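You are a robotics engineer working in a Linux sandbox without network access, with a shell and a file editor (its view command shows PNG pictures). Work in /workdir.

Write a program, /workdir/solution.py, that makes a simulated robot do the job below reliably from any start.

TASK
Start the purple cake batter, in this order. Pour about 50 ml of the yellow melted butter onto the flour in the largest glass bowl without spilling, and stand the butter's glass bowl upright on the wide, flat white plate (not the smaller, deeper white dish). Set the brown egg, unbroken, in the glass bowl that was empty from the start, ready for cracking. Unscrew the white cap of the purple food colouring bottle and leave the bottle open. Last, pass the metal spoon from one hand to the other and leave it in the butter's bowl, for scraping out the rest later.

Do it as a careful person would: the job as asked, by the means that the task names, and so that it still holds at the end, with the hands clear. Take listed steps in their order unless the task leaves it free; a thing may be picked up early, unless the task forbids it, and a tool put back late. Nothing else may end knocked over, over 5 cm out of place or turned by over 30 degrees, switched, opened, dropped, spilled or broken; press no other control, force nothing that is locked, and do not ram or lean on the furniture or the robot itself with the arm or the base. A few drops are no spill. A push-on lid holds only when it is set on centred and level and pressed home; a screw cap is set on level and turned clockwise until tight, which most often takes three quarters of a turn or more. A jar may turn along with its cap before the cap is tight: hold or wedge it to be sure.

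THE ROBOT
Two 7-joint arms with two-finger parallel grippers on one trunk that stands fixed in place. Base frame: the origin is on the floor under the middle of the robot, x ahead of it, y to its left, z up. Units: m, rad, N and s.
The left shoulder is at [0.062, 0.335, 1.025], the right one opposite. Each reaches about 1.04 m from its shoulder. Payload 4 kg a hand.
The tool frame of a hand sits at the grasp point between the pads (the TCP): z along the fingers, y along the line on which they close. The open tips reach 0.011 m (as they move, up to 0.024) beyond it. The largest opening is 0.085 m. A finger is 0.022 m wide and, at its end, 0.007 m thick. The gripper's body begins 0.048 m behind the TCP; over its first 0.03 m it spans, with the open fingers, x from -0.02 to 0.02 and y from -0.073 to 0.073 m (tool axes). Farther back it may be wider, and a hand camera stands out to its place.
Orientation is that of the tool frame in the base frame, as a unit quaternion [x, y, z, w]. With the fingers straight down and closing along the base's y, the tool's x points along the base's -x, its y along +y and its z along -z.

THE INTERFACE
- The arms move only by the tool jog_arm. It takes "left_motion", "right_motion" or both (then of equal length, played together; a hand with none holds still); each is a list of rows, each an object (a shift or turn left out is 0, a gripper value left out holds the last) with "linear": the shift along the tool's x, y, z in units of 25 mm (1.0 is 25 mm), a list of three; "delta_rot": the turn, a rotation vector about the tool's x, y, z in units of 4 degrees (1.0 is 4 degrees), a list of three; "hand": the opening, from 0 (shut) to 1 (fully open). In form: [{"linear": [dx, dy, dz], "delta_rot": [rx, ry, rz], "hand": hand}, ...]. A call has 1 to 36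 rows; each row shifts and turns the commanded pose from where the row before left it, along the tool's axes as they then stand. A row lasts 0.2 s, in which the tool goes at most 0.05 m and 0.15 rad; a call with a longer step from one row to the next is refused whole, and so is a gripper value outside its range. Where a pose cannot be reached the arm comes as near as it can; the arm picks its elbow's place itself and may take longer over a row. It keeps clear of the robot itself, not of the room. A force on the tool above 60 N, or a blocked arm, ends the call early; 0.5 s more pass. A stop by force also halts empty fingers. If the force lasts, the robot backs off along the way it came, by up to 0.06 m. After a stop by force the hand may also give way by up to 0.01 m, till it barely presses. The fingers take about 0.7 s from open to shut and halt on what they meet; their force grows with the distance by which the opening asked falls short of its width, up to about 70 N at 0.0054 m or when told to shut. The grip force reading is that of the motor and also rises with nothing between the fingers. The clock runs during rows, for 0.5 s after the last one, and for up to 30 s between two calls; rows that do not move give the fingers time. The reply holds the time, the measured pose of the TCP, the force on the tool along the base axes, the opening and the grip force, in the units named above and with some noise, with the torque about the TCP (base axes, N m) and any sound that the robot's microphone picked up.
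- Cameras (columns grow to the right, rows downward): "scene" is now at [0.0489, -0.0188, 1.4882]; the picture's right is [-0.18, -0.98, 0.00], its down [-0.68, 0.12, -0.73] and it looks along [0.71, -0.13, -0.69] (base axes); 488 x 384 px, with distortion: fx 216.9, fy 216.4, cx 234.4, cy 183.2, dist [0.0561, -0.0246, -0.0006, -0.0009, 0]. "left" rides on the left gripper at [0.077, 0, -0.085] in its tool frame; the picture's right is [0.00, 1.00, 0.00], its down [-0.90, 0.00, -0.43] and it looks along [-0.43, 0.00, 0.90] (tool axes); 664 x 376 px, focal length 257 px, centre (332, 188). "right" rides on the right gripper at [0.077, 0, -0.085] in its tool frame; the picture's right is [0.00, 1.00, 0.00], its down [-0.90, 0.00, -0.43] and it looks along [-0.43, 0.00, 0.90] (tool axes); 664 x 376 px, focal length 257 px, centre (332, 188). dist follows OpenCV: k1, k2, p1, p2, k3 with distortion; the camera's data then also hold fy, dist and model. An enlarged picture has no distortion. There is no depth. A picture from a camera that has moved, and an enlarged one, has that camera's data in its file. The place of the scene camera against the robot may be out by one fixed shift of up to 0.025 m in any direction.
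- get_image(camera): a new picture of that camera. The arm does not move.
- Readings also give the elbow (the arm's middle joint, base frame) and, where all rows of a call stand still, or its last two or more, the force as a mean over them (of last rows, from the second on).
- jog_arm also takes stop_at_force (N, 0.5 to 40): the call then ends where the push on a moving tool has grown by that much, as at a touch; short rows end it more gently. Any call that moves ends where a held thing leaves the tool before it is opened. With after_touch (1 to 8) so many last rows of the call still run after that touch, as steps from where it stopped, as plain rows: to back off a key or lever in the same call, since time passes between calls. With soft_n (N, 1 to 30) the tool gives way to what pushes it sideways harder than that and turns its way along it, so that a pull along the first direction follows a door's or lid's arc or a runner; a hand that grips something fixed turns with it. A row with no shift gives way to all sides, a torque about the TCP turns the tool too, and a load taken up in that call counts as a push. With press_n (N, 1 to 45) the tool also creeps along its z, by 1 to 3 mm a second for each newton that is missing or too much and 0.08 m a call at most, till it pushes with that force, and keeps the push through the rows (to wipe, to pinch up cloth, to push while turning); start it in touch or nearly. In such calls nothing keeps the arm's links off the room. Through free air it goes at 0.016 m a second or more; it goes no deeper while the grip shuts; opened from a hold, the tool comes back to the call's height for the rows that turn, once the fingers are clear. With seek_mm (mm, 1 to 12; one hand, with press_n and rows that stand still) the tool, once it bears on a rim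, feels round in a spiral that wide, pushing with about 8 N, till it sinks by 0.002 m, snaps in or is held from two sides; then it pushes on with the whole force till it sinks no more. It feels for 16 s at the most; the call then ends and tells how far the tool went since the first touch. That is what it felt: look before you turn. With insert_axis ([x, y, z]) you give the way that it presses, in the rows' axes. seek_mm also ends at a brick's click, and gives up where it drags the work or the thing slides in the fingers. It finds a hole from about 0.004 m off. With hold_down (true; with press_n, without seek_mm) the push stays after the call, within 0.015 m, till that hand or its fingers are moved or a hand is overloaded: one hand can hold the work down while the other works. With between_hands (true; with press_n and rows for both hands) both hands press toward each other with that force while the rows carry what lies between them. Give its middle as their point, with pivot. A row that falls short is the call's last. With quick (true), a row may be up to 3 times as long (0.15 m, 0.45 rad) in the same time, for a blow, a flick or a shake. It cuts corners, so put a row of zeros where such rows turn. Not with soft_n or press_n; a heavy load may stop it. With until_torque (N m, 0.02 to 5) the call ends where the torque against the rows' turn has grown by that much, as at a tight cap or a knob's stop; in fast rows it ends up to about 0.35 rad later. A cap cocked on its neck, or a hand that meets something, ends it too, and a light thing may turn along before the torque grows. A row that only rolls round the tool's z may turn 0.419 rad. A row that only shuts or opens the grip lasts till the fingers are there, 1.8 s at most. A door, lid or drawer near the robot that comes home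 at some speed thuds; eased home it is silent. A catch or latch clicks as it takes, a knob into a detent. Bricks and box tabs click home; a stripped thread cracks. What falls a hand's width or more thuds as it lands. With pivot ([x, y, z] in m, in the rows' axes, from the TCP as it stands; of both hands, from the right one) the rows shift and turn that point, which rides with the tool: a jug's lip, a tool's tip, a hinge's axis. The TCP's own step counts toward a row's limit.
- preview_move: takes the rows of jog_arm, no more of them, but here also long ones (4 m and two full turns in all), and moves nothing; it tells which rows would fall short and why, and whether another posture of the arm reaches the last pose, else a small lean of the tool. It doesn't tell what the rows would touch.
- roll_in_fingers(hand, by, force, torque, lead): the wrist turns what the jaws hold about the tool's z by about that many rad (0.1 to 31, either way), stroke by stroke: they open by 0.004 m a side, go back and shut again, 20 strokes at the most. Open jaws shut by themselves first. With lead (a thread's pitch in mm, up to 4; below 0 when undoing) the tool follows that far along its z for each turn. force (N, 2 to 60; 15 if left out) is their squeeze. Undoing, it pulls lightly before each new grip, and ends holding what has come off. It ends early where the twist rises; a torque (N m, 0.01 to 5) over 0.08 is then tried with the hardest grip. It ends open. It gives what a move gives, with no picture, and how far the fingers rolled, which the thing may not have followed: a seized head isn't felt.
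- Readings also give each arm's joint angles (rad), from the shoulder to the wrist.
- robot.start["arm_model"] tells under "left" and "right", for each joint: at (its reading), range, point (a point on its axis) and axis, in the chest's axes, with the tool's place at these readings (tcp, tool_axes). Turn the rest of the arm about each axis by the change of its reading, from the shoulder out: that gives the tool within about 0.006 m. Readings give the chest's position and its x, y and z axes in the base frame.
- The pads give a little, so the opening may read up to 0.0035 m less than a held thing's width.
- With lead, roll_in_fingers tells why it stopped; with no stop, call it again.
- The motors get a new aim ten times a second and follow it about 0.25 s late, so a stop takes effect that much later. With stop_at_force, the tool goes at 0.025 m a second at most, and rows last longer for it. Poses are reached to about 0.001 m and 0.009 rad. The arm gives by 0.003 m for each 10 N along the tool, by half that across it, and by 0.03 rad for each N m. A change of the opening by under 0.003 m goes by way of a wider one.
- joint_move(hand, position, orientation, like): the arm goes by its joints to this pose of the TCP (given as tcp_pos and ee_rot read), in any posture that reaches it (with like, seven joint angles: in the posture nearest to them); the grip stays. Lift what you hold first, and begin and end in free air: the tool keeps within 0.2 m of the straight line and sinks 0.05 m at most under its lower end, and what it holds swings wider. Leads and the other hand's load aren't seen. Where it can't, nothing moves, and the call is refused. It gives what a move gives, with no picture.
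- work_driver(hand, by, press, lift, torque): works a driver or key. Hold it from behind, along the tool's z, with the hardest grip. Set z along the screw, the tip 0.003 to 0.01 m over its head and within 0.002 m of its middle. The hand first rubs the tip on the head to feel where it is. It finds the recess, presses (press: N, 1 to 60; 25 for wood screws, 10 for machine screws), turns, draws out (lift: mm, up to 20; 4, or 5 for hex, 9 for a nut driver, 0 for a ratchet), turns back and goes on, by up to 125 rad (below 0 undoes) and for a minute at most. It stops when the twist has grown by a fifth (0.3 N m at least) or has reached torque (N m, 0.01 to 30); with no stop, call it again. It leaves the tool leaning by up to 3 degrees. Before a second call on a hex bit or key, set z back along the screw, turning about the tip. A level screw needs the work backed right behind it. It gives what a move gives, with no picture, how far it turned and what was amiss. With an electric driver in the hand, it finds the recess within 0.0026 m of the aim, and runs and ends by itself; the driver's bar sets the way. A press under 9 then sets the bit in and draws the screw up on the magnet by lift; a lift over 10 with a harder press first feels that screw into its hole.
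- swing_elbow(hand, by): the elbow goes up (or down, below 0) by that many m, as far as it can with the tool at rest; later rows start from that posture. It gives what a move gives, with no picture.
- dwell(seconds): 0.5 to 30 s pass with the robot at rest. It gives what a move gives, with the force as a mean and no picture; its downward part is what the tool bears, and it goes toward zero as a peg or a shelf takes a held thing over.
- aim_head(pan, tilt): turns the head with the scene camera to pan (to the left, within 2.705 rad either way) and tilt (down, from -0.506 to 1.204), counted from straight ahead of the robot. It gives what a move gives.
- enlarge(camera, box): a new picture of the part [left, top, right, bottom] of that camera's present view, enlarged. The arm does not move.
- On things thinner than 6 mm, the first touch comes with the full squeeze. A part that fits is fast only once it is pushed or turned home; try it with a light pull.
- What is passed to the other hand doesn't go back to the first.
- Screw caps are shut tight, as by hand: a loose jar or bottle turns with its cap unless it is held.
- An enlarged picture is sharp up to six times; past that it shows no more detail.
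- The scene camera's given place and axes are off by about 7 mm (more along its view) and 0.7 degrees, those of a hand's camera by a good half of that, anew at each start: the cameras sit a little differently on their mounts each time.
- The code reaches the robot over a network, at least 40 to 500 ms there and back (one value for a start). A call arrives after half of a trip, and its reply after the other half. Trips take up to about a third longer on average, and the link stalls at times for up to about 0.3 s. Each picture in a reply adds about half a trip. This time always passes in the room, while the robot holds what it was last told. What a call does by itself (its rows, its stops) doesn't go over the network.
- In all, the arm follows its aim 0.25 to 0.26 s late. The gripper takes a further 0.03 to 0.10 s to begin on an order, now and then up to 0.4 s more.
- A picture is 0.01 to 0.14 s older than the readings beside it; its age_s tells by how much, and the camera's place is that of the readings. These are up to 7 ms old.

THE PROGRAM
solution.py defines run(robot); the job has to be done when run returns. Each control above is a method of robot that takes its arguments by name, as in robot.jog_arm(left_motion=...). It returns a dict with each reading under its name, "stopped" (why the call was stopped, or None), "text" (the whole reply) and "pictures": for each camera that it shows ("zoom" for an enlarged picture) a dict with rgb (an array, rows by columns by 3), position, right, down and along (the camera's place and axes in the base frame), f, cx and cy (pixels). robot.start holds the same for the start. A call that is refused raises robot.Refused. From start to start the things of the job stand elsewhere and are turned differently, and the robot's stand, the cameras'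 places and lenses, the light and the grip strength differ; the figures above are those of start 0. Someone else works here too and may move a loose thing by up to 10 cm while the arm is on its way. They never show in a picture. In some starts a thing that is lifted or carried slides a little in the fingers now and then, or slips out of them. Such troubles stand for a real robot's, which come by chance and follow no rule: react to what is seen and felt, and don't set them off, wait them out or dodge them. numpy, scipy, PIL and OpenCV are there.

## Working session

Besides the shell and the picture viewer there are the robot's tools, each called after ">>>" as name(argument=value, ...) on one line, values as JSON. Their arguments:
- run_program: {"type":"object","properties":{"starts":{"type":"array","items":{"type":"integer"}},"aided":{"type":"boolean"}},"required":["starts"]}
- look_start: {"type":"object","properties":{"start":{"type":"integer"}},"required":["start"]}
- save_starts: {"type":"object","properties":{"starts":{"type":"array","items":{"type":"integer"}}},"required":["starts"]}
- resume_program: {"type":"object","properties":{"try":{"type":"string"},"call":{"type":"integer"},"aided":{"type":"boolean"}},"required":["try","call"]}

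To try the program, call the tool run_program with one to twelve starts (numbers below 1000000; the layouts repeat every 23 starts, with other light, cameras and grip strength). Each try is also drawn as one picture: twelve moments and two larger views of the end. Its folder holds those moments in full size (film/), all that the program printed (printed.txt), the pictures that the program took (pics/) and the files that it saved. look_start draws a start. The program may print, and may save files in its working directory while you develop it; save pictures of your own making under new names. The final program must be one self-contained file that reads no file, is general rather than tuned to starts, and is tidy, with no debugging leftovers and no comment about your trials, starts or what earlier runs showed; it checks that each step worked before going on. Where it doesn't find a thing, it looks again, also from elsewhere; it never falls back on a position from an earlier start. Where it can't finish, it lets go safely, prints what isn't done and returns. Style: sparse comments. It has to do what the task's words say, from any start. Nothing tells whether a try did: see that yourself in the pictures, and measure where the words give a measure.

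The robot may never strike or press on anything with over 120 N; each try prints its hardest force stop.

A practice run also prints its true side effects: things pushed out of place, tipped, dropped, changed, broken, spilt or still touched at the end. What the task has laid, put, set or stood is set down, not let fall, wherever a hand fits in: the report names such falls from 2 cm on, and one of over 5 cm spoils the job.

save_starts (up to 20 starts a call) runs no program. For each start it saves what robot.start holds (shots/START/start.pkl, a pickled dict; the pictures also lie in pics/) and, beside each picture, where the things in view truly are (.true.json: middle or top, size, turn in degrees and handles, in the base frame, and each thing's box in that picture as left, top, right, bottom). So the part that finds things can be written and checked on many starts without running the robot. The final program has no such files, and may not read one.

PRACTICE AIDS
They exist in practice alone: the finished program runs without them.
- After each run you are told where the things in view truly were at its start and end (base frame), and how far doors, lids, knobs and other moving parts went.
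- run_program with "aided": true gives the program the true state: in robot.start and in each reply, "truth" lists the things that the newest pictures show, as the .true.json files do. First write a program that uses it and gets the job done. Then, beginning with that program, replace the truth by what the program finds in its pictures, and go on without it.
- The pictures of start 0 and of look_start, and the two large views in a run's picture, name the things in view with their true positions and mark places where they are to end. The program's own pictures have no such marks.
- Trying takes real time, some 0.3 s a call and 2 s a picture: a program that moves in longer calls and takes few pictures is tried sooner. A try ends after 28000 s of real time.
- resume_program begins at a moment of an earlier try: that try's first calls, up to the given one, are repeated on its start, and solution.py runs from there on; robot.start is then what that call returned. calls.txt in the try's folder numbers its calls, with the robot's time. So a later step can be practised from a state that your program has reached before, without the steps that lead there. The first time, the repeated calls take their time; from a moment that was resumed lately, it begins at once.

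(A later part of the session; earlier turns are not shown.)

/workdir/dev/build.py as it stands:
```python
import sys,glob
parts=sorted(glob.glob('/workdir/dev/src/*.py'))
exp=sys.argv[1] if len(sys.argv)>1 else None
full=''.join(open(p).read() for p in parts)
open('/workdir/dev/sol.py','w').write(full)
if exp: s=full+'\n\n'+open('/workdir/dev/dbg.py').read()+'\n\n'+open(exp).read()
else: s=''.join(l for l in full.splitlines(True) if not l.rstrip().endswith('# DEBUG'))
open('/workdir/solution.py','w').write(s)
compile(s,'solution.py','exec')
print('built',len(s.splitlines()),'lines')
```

```bash
cd /workdir/dev; ls; ls src; cp -r src src_v6; awk 'length>120' src/*.py | grep -v DEBUG; python3 build.py; wc /workdir/solution.py; python3 -m pyflakes /workdir/solution.py; grep -n -i "debug\|truth\|open(\|pickle" /workdir/solution.py
```

```text
build.py
clutter1.pkl
clutter10.pkl
clutter2.pkl
clutter5.pkl
clutter8.pkl
dbg.py
e0.py
e1.py
e2.py
e3.py
e4.py
e5.py
e6.py
e7.py
e8.py
errs.py
final_v1.py
m.png
m1.png
m1.txt
m2.png
m2.txt
mk1.txt
mock.py
mont.py
o1.txt
o2.txt
replay.py
sight
sol.py
src
src_v1
src_v2
src_v3
src_v4
src_v5
sumup.sh
t1.py
t10.py
t11.py
t12.py
t13.py
t14.py
t15.py
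t16.py
t17.py
t18.py
t19.py
t2.py
t20.py
t21.py
t22.py
t3.py
t4.py
t5.py
t6.py
t7.py
t8.py
t9.py
truth.py
vis.py
a_geom.py
b_rig.py
c_view.py
d_things.py
e_bench.py
f_job.py
built 1843 lines
 1843  9773 85110 /workdir/solution.py
1661:    def bottle_is_open(self):
1688:        if "cap" not in bench.held and (self.bottle_home is None or not self.bottle_is_open()):
1700:        if not self.bottle_is_open():
python3.13: No module named pyflakes
```

```bash
sed -n 1,620p /workdir/solution.py
```

```text
"""Start the cake batter: pour the butter, place the egg, open the colouring, hand over the spoon."""
import itertools
from dataclasses import dataclass
from functools import cached_property

import cv2
import numpy as np
from scipy import ndimage
from scipy.optimize import least_squares
from scipy.spatial.distance import cdist
from scipy.spatial.transform import Rotation

X, Y, Z = np.eye(3)
HANDS = ("left", "right")
SIDE = {"left": 1, "right": -1}
OTHER = {"left": "right", "right": "left"}
deg = np.radians


class Trouble(Exception):
    """A step that could not be done."""


# ---------------------------------------------------------------- geometry

def unit(v):
    v = np.asarray(v, float)
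    return v / np.linalg.norm(v)


def norm(v):
    return float(np.linalg.norm(v))


def heading(angle):
    return np.array([np.cos(angle), np.sin(angle), 0.0])


def bearing(v):
    return float(np.arctan2(v[1], v[0]))


def at_height(p, z):
    return np.array([p[0], p[1], z])


def turn(vector):
    return cv2.Rodrigues(np.asarray(vector, float))[0]


def turn_of(matrix):
    return Rotation.from_matrix(matrix).as_rotvec()


def angle_between(a, b):
    return float(np.arccos(np.clip(unit(a) @ unit(b), -1, 1)))


def axes(z, x):
    """Rotation with this z axis and its x axis as near to x as can be."""
    z = unit(z)
    x = unit(x - (x @ z) * z)
    return np.column_stack([x, np.cross(z, x), z])


def downward(yaw, lean=0.0):
    """Fingers down, camera side toward yaw; lean swings the fingertips toward the camera side."""
    return axes(-Z * np.cos(lean) + heading(yaw) * np.sin(lean), heading(yaw) * np.cos(lean) + Z * np.sin(lean))


@dataclass
class Pose:
    p: np.ndarray
    R: np.ndarray

    def __matmul__(self, other):
        return Pose(self.p + self.R @ other.p, self.R @ other.R)

    def inverse(self):
        return Pose(-self.R.T @ self.p, self.R.T)

    def apply(self, points):
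        return np.asarray(points) @ self.R.T + self.p

    def place(self, spheres):
        return np.column_stack([self.apply(spheres[:, :3]), spheres[:, 3]])

    def shifted(self, by):
        return Pose(self.p + by, self.R)

    def backed(self, distance):
        return self.shifted(-distance * self.R[:, 2])

    def raised_to(self, z):
        return Pose(at_height(self.p, z), self.R)

    def turned(self, vector, about=None):
        about = self.p if about is None else about
        R = turn(vector)
        return Pose(about + R @ (self.p - about), R @ self.R)

    def toward(self, other, share):
        return Pose(self.p + share * (other.p - self.p), self.R @ turn(share * turn_of(self.R.T @ other.R)))

    def gap(self, other):
        return norm(other.p - self.p), norm(turn_of(self.R.T @ other.R))


def upright(point, z, yaw=0.0):
    return Pose(at_height(point, z), turn(yaw * Z))


def clearance(spheres, others):
    """The least room between two sets of spheres, each given as rows of x, y, z and radius."""
    return float((cdist(spheres[:, :3], others[:, :3]) - spheres[:, 3:] - others[:, 3]).min(initial=1.0))


def beads(start, end, radius, count):
    return np.column_stack([np.linspace(start, end, count), np.full(count, radius)])


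def sample_path(poses, step, step_angle, ease=0):
    """Poses along a polyline, at most one step apart, gathering and losing speed over `ease` rows."""
    lengths = [max(d / step, a / step_angle, 1e-6) for d, a in (u.gap(v) for u, v in zip(poses, poses[1:]))]
    marks = np.concatenate([[0], np.cumsum(lengths)])
    for count in itertools.count(max(1, int(np.ceil(marks[-1] - 1e-3)))):
        rows = np.arange(1, count + 1)
        speeds = np.minimum(1, np.minimum(rows, rows[::-1]) / (ease + 1))
        if speeds.sum() >= marks[-1] - 1e-3:
            break
    path = []
    for s in np.cumsum(speeds) / speeds.sum() * marks[-1]:
        k = min(np.searchsorted(marks, s, side="right") - 1, len(lengths) - 1)
        path.append(poses[k].toward(poses[k + 1], (s - marks[k]) / lengths[k]))
    return path


class Chain:
    """Kinematics of one arm."""

    def __init__(self, model, chest):
        self.q0 = np.array(model["at"])
        self.low, self.high = np.array(model["range"]).T
        self.points = chest.apply(model["point"])
        self.axes = np.array(model["axis"]) @ chest.R.T
        self.axes /= np.linalg.norm(self.axes, axis=1, keepdims=True)
        tool = np.array(model["tool_axes"])
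        self.tool = chest @ Pose(np.array(model["tcp"]), axes(tool[2], tool[0]))
        self.shoulder = self.points[1]
        self.sense = np.sign(self.axes[0, 2])

    def forward(self, q):
        R, t = np.eye(3), np.zeros(3)
        points, directions = np.empty((7, 3)), np.empty((7, 3))
        for i in range(7):
            points[i], directions[i] = R @ self.points[i] + t, R @ self.axes[i]
            step = turn(directions[i] * (q[i] - self.q0[i]))
            R, t = step @ R, step @ (t - points[i]) + points[i]
        return Pose(t, R) @ self.tool, points, directions

    def solve(self, goal, q):
        """Joint angles near q that reach the goal, or None."""
        q = np.array(q, float)
        for _ in range(15):
            pose, points, directions = self.forward(q)
            error = np.concatenate([goal.p - pose.p, 0.3 * turn_of(goal.R @ pose.R.T)])
            if norm(error) < 0.0015:
                return q
            J = np.vstack([np.cross(directions, pose.p - points).T, 0.3 * directions.T])
            dq = J.T @ np.linalg.solve(J @ J.T + 4e-4 * np.eye(6), error)
            q = np.clip(q + dq * min(1, 0.5 / (np.abs(dq).max() + 1e-9)), self.low, self.high)
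        return None

    def links(self, q):
        """Spheres along the upper arm and the forearm."""
        points = self.forward(q)[1]
        return np.vstack([beads(points[1], points[3], 0.055, 9)[2:], beads(points[3], points[5], 0.052, 8)])

    def margin(self, q):
        """Room left to the joints' limits and to a stretched elbow, in rad."""
        return float(min((q - self.low).min(), (self.high - q).min(), q[3] - 0.15))

    def span(self, pose):
        """From the shoulder to the wrist."""
        return pose.backed(norm(self.tool.p - self.points[5])).p - self.shoulder

    def postures(self, goal):
        """Elbow-up postures that reach the goal, one for each way of the wrist."""
        upper, lower = norm(self.points[3] - self.points[1]), norm(self.points[5] - self.points[3])
        span = self.span(goal)
        reach = norm(span)
        if not abs(upper - lower) + 0.05 < reach < upper + lower:
            return []
        bend = np.arccos((reach ** 2 - upper ** 2 - lower ** 2) / (2 * upper * lower))
        slope = np.arccos(span[2] / reach) - np.arcsin(lower * np.sin(bend) / reach)
        q = np.array([self.sense * bearing(span), slope, 0, bend, 0, 0, 0])
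        straight, _, directions = self.forward(q)
        forearm = straight.R[:, 2]
        found = []
        for sign in (1, -1):
            pivot = sign * np.cross(forearm, goal.R[:, 2]) + 1e-6 * directions[5]
            q[4] = np.arctan2(np.cross(directions[5], pivot) @ directions[4], directions[5] @ pivot)
            q[5], q[6] = sign * angle_between(forearm, goal.R[:, 2]), 0
            bent, _, bent_directions = self.forward(q)
            q[6] = turn_of(goal.R @ bent.R.T) @ bent_directions[6]
            solved = self.solve(goal, np.clip(q, self.low, self.high))
            if solved is not None:
                found.append(solved)
        return found

    def track(self, q, poses):
        """Joint angles along a path of poses, or None where it leaves the arm's reach."""
        track = []
        for pose in poses:
            following = self.solve(pose, q)
            if following is None or np.abs(following - q).max() > 1.0:
                return None
            q = following
            track.append(q)
        return track


# ---------------------------------------------------------------- the robot

FULL_OPENING = 0.085
ROW_SHIFT, ROW_TURN = 0.025, deg(4)
TRUNK = np.vstack([beads([0.02, -0.3, 0.93], [0.02, 0.3, 0.93], 0.11, 9),
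                   beads([-0.04, 0, 1.1], [-0.04, 0, 1.5], 0.13, 5)])


def hand_spheres(width):
    """The hand at this opening, with its camera and wrist, in the tool frame."""
    half, tip = width / 2, np.interp(width, [0, 0.042, 0.065, 0.085], [0.024, 0.022, 0.0175, 0.011])
    side = np.array([[x, half + 0.005, tip - z, 0.0075] for x in (-0.005, 0.005) for z in (0.007, 0.016, 0.025, 0.034)]
                    + [[0, half + 0.013, tip - 0.046, 0.016], [0, half + 0.027, tip - 0.051, 0.017],
                       [0, 0.6 * half + 0.039, -0.048, 0.018], [0, 0.25 * half + 0.049, -0.068, 0.018],
                       [0, 0.55 * half + 0.013, -0.05, 0.019], [0, 0.03, -0.08, 0.025], [0.058, 0.025, -0.151, 0.028]])
    middle = [[0, 0, -0.075, 0.03], [-0.04, 0, -0.1, 0.026], [0.082, 0, -0.097, 0.021], [0.055, 0, -0.11, 0.018]]
    wrist = np.vstack([beads(-0.115 * Z, -0.155 * Z, 0.042, 3), beads(-0.19 * Z, -0.31 * Z, 0.047, 5)])
    return np.vstack([side, side * [1, -1, 1, 1], middle, wrist])


class Rig:
    """The robot's controls in terms of poses."""

    def __init__(self, robot):
        self.robot = robot
        self.state = dict(robot.start)
        chest = Pose(np.array(self.state["chest position"]), np.array(self.state["chest axes"]).T)
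        self.chain = {hand: Chain(self.state["arm_model"][hand], chest) for hand in HANDS}

    def call(self, name, **arguments):
        try:
            reply = getattr(self.robot, name)(**arguments)
        except self.robot.Refused as refusal:
            raise Trouble(f"{name} was refused: {refusal}") from refusal
        self.state.update(reply)
        return reply

    def pose(self, hand):
        rotation = Rotation.from_quat(self.state[hand + "_ee_rot"])
        return Pose(np.array(self.state[hand + "_tcp_pos"]), rotation.as_matrix())

    def yaw(self, hand):
        """The heading of the hand's camera side."""
        return bearing(self.pose(hand).R[:, 0])

    def joints(self, hand):
        return np.array(self.state[hand + "_joint angles"])

    def opening(self, hand):
        return self.state[hand + "_opening"]

    def squeeze(self, hand):
        return self.state[hand + "_grip_force"]

    def gripping(self, hand):
        """Whether the fingers hold something; their force lapses for a moment where it slides."""
        for _ in range(2):
            if self.squeeze(hand) <= 3:
                self.wait(0.8)
        return self.opening(hand) > 0.001 and self.squeeze(hand) > 3

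    def away(self, hand, point):
        """The heading from the hand's shoulder to a point."""
        return bearing(point - self.chain[hand].shoulder)

    def jog(self, hand, rows, **options):
        return self.call("jog_arm", **{hand + "_motion": rows}, **options)["stopped"]

    def glide(self, hand, *goals, speed=0.2, spin=0.65, ease=1, **options):
        """Goes through the poses on straight lines; returns why the robot stopped early, if it did."""
        path = [self.pose(hand)]
        path += sample_path([*path, *goals], 0.2 * speed, 0.2 * spin, ease)
        steps = [a.inverse() @ b for a, b in zip(path, path[1:])]
        rows = [{"linear": (s.p / ROW_SHIFT).tolist(), "delta_rot": (turn_of(s.R) / ROW_TURN).tolist()} for s in steps]
        for first in range(0, len(rows), 36):
            stopped = self.jog(hand, rows[first:first + 36], **options)
            if stopped:
                return stopped
        return None

    def move(self, hand, *goals, **options):
        """A glide that has to arrive."""
        for _ in range(2):
            stopped = self.glide(hand, *goals, **options)
            shift, twist = self.pose(hand).gap(goals[-1])
            if stopped or shift > 0.03 or twist > 0.2:
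                break
            if shift < 0.0035 and twist < 0.03:
                return
            goals = goals[-1:]
        raise Trouble(f"the {hand} hand did not arrive: {stopped or 'it fell short'}")

    def feel(self, hand, goal, force, speed=0.01):
        """Creeps toward the goal; tells whether the hand met something."""
        return bool(self.glide(hand, goal, speed=speed, ease=0, stop_at_force=force))

    def grip(self, hand, width):
        self.jog(hand, [{"hand": float(np.clip(width / FULL_OPENING, 0, 1))}])

    def pinch(self, hand, width):
        """Closes to this width, and on in small steps till the fingers hold lightly."""
        for _ in range(10):
            self.grip(hand, width)
            if self.squeeze(hand) > 8 or width <= 0:
                return
            width -= 0.0031 if self.squeeze(hand) < 1.5 else 0.0013

    def wait(self, seconds):
        self.call("dwell", seconds=seconds)

    def swing(self, hand, goal, like):
        self.call("joint_move", hand=hand, position=goal.p.tolist(),
                  orientation=Rotation.from_matrix(goal.R).as_quat().tolist(), like=list(map(float, like)))


# ---------------------------------------------------------------- pictures

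class View:
    """A picture with its camera; mount is the camera's measured offset from its given place."""

    def __init__(self, picture, mount=None, name=None, spheres=()):
        self.picture, self.name = picture, name
        self.rgb = np.asarray(picture["rgb"], np.float32)
        self.given = Pose(np.array(picture["position"]), axes(picture["along"], np.array(picture["right"])))
        self.mount = mount or Pose(np.zeros(3), np.eye(3))
        self.focal = np.array([picture["f"], picture.get("fy", picture["f"])])
        self.centre = np.array([picture["cx"], picture["cy"]]) - 0.5
        self.dist = np.array(picture.get("dist", np.zeros(5)))
        self.size = np.array(self.rgb.shape[1::-1])
        self.spheres = spheres

    @property
    def camera(self):
        return self.given @ self.mount

    def project(self, points):
        local = self.camera.inverse().apply(points)
        depth = np.maximum(local[..., 2], 1e-3)
        x, y = np.clip(local[..., 0] / depth, -3, 3), np.clip(local[..., 1] / depth, -3, 3)
        k1, k2, p1, p2, k3 = self.dist
        rr = np.minimum(x * x + y * y, 3.0)
        gain = 1 + rr * (k1 + rr * (k2 + rr * k3))
        bent = [x * gain + 2 * p1 * x * y + p2 * (rr + 2 * x * x), y * gain + p1 * (rr + 2 * y * y) + 2 * p2 * x * y]
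        return np.stack(bent, -1) * self.focal + self.centre

    def rays(self, pixels):
        flat = (np.reshape(pixels, (-1, 2)) - self.centre) / self.focal
        if self.dist.any():
            flat = cv2.undistortPoints(flat[:, None], np.eye(3), self.dist).reshape(-1, 2)
        rays = np.column_stack([flat, np.ones(len(flat))]) @ self.camera.R.T
        return rays / np.linalg.norm(rays, axis=1, keepdims=True)

    def on_plane(self, pixels, point, normal=Z):
        rays, eye = self.rays(pixels), self.camera.p
        return eye + rays * (((point - eye) @ normal) / (rays @ normal))[:, None]

    def pixel_size(self, point):
        return max(float((point - self.camera.p) @ self.camera.R[:, 2]), 0.02) / self.focal[0]

    @staticmethod
    def read(image, pixels):
        grid = np.asarray(pixels, np.float32)
        grid = grid.reshape(-1, *grid.shape[-2:])
        values = cv2.remap(image, grid[..., 0], grid[..., 1], cv2.INTER_LINEAR, borderMode=cv2.BORDER_REPLICATE)
        return values.reshape(pixels.shape[:-1] + image.shape[2:])

    @cached_property
    def unhidden(self):
        """1 where the robot itself is not in the way."""
        mask = np.ones(self.rgb.shape[:2], np.float32)
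        for *centre, radius in self.spheres:
            ray = np.array(centre) - self.camera.p
            if ray @ self.camera.R[:, 2] > 1.3 * radius and norm(ray) > 0.045:
                outline = self.project(circle(np.array(centre), radius, ray, 16))
                cv2.fillConvexPoly(mask, outline.round().astype(np.int32), 0)
        mask[[0, -1]] = mask[:, [0, -1]] = 0
        return mask

    def shows(self, pixels):
        return self.read(self.unhidden, pixels) > 0.99

    @cached_property
    def smooth(self):
        return np.moveaxis(cv2.GaussianBlur(self.rgb, (0, 0), 0.7), 2, 0)

    @cached_property
    def table_colour(self):
        r, g, b = self.smooth
        table = (r > g) & (g - b > 0.22 * r) & (r - g < 1.2 * (g - b)) & (r > 50)
        return np.median(self.smooth[:, table], 1) if table.sum() > 200 else np.array([220.0, 170, 70])

    @cached_property
    def plain(self):
        """0 on the yellow table, 1 on white, metal and purple."""
        (_, g, b), (tr, tg, tb) = self.smooth, self.table_colour
        return 1 - np.clip((g - b) / (self.smooth.max(0) + 8) / ((tg - tb) / (tr + 8)), 0, 1.2)

    @cached_property
    def red(self):
        """0 on the table and on grey, above it on the egg, below it on butter."""
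        (r, g, b), (tr, tg, tb) = self.smooth, self.table_colour
        return ((r - g) - (tr - tg) / (tg - tb) * (g - b)) / (self.smooth.max(0) + 20)

    @cached_property
    def purple(self):
        r, g, b = self.smooth
        return (b > 1.3 * g + 10) & (r > 1.15 * g + 4) & (r < 1.35 * b)


def circle(centre, radius, normal=Z, count=120):
    frame = axes(normal, X if abs(unit(normal)[0]) < 0.9 else Y)
    angles = np.arange(count) * 2 * np.pi / count
    return centre + radius * (np.outer(np.cos(angles), frame[:, 0]) + np.outer(np.sin(angles), frame[:, 1]))


def lathe(profile, count=40):
    """Points of a solid of revolution from (height, radius) pairs."""
    return np.vstack([circle(height * Z, radius, count=count) for height, radius in profile])


def hull(pixels):
    return pixels[cv2.convexHull(pixels.astype(np.float32), returnPoints=False)[:, 0]]


def area(polygon):
    following = np.roll(polygon, -1, 0)
    return 0.5 * np.sum(polygon[:, 0] * following[:, 1] - polygon[:, 1] * following[:, 0])


def spaced(polygon, count):
    closed = np.vstack([polygon, polygon[:1]])
    marks = np.concatenate([[0], np.cumsum(np.linalg.norm(np.diff(closed, axis=0), axis=1))])
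    at = np.arange(count) / count * marks[-1]
    return np.column_stack([np.interp(at, marks, closed[:, 0]), np.interp(at, marks, closed[:, 1])])


def outward(outline):
    along = np.roll(outline, -1, 0) - np.roll(outline, 1, 0)
    normals = np.column_stack([along[:, 1], -along[:, 0]]) * np.sign(area(outline))
    return normals / (np.linalg.norm(normals, axis=1, keepdims=True) + 1e-9)


def distance_outside(pixels, polygon):
    """Signed distance of pixels from a polygon."""
    sides = np.roll(polygon, -1, 0) - polygon
    offsets = pixels[:, None] - polygon
    share = np.clip(np.sum(offsets * sides, 2) / (np.sum(sides * sides, 1) + 1e-12), 0, 1)
    distances = np.linalg.norm(offsets - share[..., None] * sides, axis=2)
    rows, nearest = np.arange(len(pixels)), distances.argmin(1)
    side = offsets[rows, nearest, 0] * sides[nearest, 1] - offsets[rows, nearest, 1] * sides[nearest, 0]
    return distances[rows, nearest] * np.sign(side * area(polygon))


def peaks(response, offsets):
    """Place and height of each row's highest value, between samples."""
    rows = np.arange(len(response))
    k = np.clip(np.argmax(response, 1), 1, response.shape[1] - 2)
    a, b, c = response[rows, k - 1], response[rows, k], response[rows, k + 1]
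    shift = np.clip(0.5 * (a - c) / np.minimum(a - 2 * b + c, -1e-9), -1, 1)
    return offsets[k] + shift * (offsets[1] - offsets[0]), np.where((b >= a) & (b >= c), b, 0)


def profiles(view, image, outline, reach, width):
    """The image across an outline, in steps of a third of the width (pixels)."""
    normals = outward(outline)
    offsets = np.arange(-reach - 4 * width, reach + 4 * width, width / 3)
    across = view.read(image, outline[:, None] + offsets[:, None] * normals[:, None])
    return ndimage.gaussian_filter1d(across, 2.2, axis=1), offsets, normals


def rim_points(view, centre, radius, normal, reach):
    """Pixels on the dark line of a glass rim, within reach (m) of the given circle."""
    scale = view.pixel_size(centre)
    outline = view.project(circle(centre, radius, normal))
    across, offsets, normals = profiles(view, view.rgb[..., 0], outline, reach / scale, max(0.0013 / scale, 0.9))
    before, after = np.roll(across, 8, 1), np.roll(across, -8, 1)
    sides = np.minimum(before, after)
    depth = np.where(sides > across, (0.5 * (before + after) - across) / (sides + 25), 0)
    found, strength = peaks(depth[:, 10:-10], offsets[10:-10])
    pixels = outline + found[:, None] * normals
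    return pixels[(strength > 0.05) & view.shows(pixels)]


def circle_misses(view, pixels, centre, radius, normal=Z):
    """How far, in m, the rays through these pixels pass by a circle."""
    normal = unit(normal)
    spokes = view.on_plane(pixels, centre, normal) - centre
    lengths = np.linalg.norm(spokes, axis=1)
    across = np.cross(view.rays(pixels), np.cross(normal, spokes))
    across /= np.linalg.norm(across, axis=1, keepdims=True)
    return (lengths - radius) * np.abs(np.sum(across * spokes, 1)) / lengths


def fit_rim(view, rim, x, reaches):
    """Fits rim(x) -> (centre, radius, normal) to a dark rim; returns x and the pixels that agree."""
    x = np.array(x, float)
    tolerance = max(0.0009, 0.7 * view.pixel_size(rim(x)[0]))
    for reach in reaches:
        pixels = rim_points(view, *rim(x), reach)
        if len(pixels) < 20:
            return x, pixels[:0]
        fit = least_squares(lambda v: circle_misses(view, pixels, *rim(v)), x, loss="cauchy",
                            f_scale=max(reach / 8, tolerance / 2), max_nfev=30)
        x = fit.x
    return x, pixels[np.abs(fit.fun) < tolerance]


def edge_points(view, image, floor, outline, reach, width, wanted=True):
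    """Pixels within reach of an outline where the image falls off outward."""
    across, offsets, normals = profiles(view, image, outline, reach, width)
    fall = np.roll(across, 4, 1) - np.roll(across, -4, 1)
    shift, strength = peaks(fall[:, 10:-10], offsets[10:-10])
    return (outline + shift[:, None] * normals)[wanted & view.shows(outline) & (strength > floor)]


def fit_outline(view, image, floor, outlines, x, place, reaches):
    """Fits outlines(x) -> polygons to where the image falls off; returns x and the share that agrees."""
    x, scale = np.array(x, float), view.pixel_size(place)
    tolerance = max(0.001, 0.8 * scale)
    for reach in reaches:
        polygons, edges, sought = outlines(x), [], 0
        for polygon in polygons:
            outline = spaced(polygon, 100 // len(polygons))
            free = np.min([distance_outside(outline, other) for other in polygons], 0) > -1.5
            edges.append(edge_points(view, image, floor, outline, reach / scale, max(0.0006 / scale, 1), free))
            sought += np.sum(free & view.shows(outline))
        pixels = np.vstack(edges)
        if len(pixels) < 15:
            return x, 0.0
        fit = least_squares(lambda v: np.min([distance_outside(pixels, polygon) for polygon in outlines(v)], 0) * scale,
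                            x, loss="cauchy", f_scale=max(reach / 5, tolerance / 2), x_scale="jac", max_nfev=15)
        x = fit.x
    return x, np.sum(np.abs(fit.fun) < tolerance) / max(sought, 50)


class Plan:
    """A view laid flat on a level plane."""
    CELL = 0.002

    def __init__(self, view, height, near, span):
        xs, ys = (np.arange(c - s, c + s, self.CELL) for c, s in zip(near, np.broadcast_to(span, 2)))
        self.points = np.stack([*np.meshgrid(xs, ys, indexing="ij"), np.full((len(xs), len(ys)), height)], -1)
        self.view, self.pixels = view, view.project(self.points)
        self.seen = view.shows(self.pixels).astype(np.float32)

    def read(self, image):
        return self.view.read(image, self.pixels)

    def mean(self, flat, inner, outer, least=0.55):
        """The mean over a ring about each point; nan where too little of the ring is seen."""
        size = int(outer / self.CELL) + 1
        radii = np.hypot(*np.mgrid[-size:size + 1, -size:size + 1]) * self.CELL
        ring = ((radii >= inner) & (radii <= outer)).astype(np.float32)
        total, weight = (cv2.filter2D(a, -1, ring / ring.sum(), borderType=cv2.BORDER_CONSTANT)
                         for a in (flat * self.seen, self.seen))
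        return np.where(weight > least, total / np.maximum(weight, least), np.nan)

    def best(self, score, count, floor):
        score = np.nan_to_num(score, nan=-9)
        rows, columns = np.nonzero((score == ndimage.maximum_filter(score, 15)) & (score > floor))
        order = np.argsort(-score[rows, columns])[:count]
        return self.points[rows[order], columns[order]]


# ---------------------------------------------------------------- the things

TABLE_HEIGHT = 0.85
WORKTOP = (np.array([0.62, 0.0]), np.array([0.45, 0.8]))
RIMS = {"butter": (0.0595, 0.056), "empty": (0.0683, 0.060), "mixing": (0.0986, 0.089)}
BOWL_FLOOR = 0.004
# Inside the butter's bowl: depth under the rim, and radius there.
DEPTHS, RADII = np.array([[0, 58], [12, 55.5], [24, 52], [35, 46.9], [43, 41], [49, 33], [52, 22]]).T / 1000
PLATE_RADIUS, PLATE_HEIGHT, PLATE_FLOOR = 0.099, 0.019, 0.007
EGG_WIDTH, EGG_LENGTH = 0.043, 0.057
EGG = lathe([(t * EGG_LENGTH / 2 + 0.002, EGG_WIDTH / 2 * np.sqrt(1 - t * t) * (0.995 - 0.11 * t))
             for t in np.sin(np.linspace(-1.5, 1.5, 17))], 28)
BOTTLE = lathe([(0.001, 0.015), (0.004, 0.0165), (0.066, 0.0165), (0.073, 0.0145), (0.079, 0.011)])
OVER_LABEL = lathe([(0.044, 0.0165), (0.054, 0.0165), (0.064, 0.0165), (0.074, 0.014)], 24)
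CAP_FOOT, CAP_HEIGHT, CAP_RADIUS = 0.083, 0.016, 0.012
CAP = lathe([(0, CAP_RADIUS), (CAP_HEIGHT - 0.001, CAP_RADIUS), (CAP_HEIGHT, CAP_RADIUS - 0.001)])
# Along the spoon, half its width there, and the height of its edge as it lies.
SPOON_SIDE = np.array([[-94.5, 2, 2], [-90, 5.3, 2.5], [-60, 5.5, 6], [-20, 4, 10], [15, 3, 15], [27, 3.5, 15],
                       [33, 7, 12], [40, 14, 11.5], [50, 18, 11], [60, 19.5, 11], [70, 18, 11], [80, 14.5, 11],
                       [90, 8, 11], [94.5, 3, 11]]) / 1000
SPOON = np.vstack([SPOON_SIDE, SPOON_SIDE[::-1] * [1, -1, 1]])
SPOON_SCOOP = 0.062


def spoon_edge(along):
    return np.column_stack([along] + [np.interp(along, SPOON_SIDE[:, 0], SPOON_SIDE[:, k]) for k in (1, 2)])


def ring(height, radius, size):
    points = circle(height * Z, radius, count=int(5 * radius / size) + 1)
    return np.column_stack([points, np.full(len(points), size)])


def bowl_spheres(radius, height):
```

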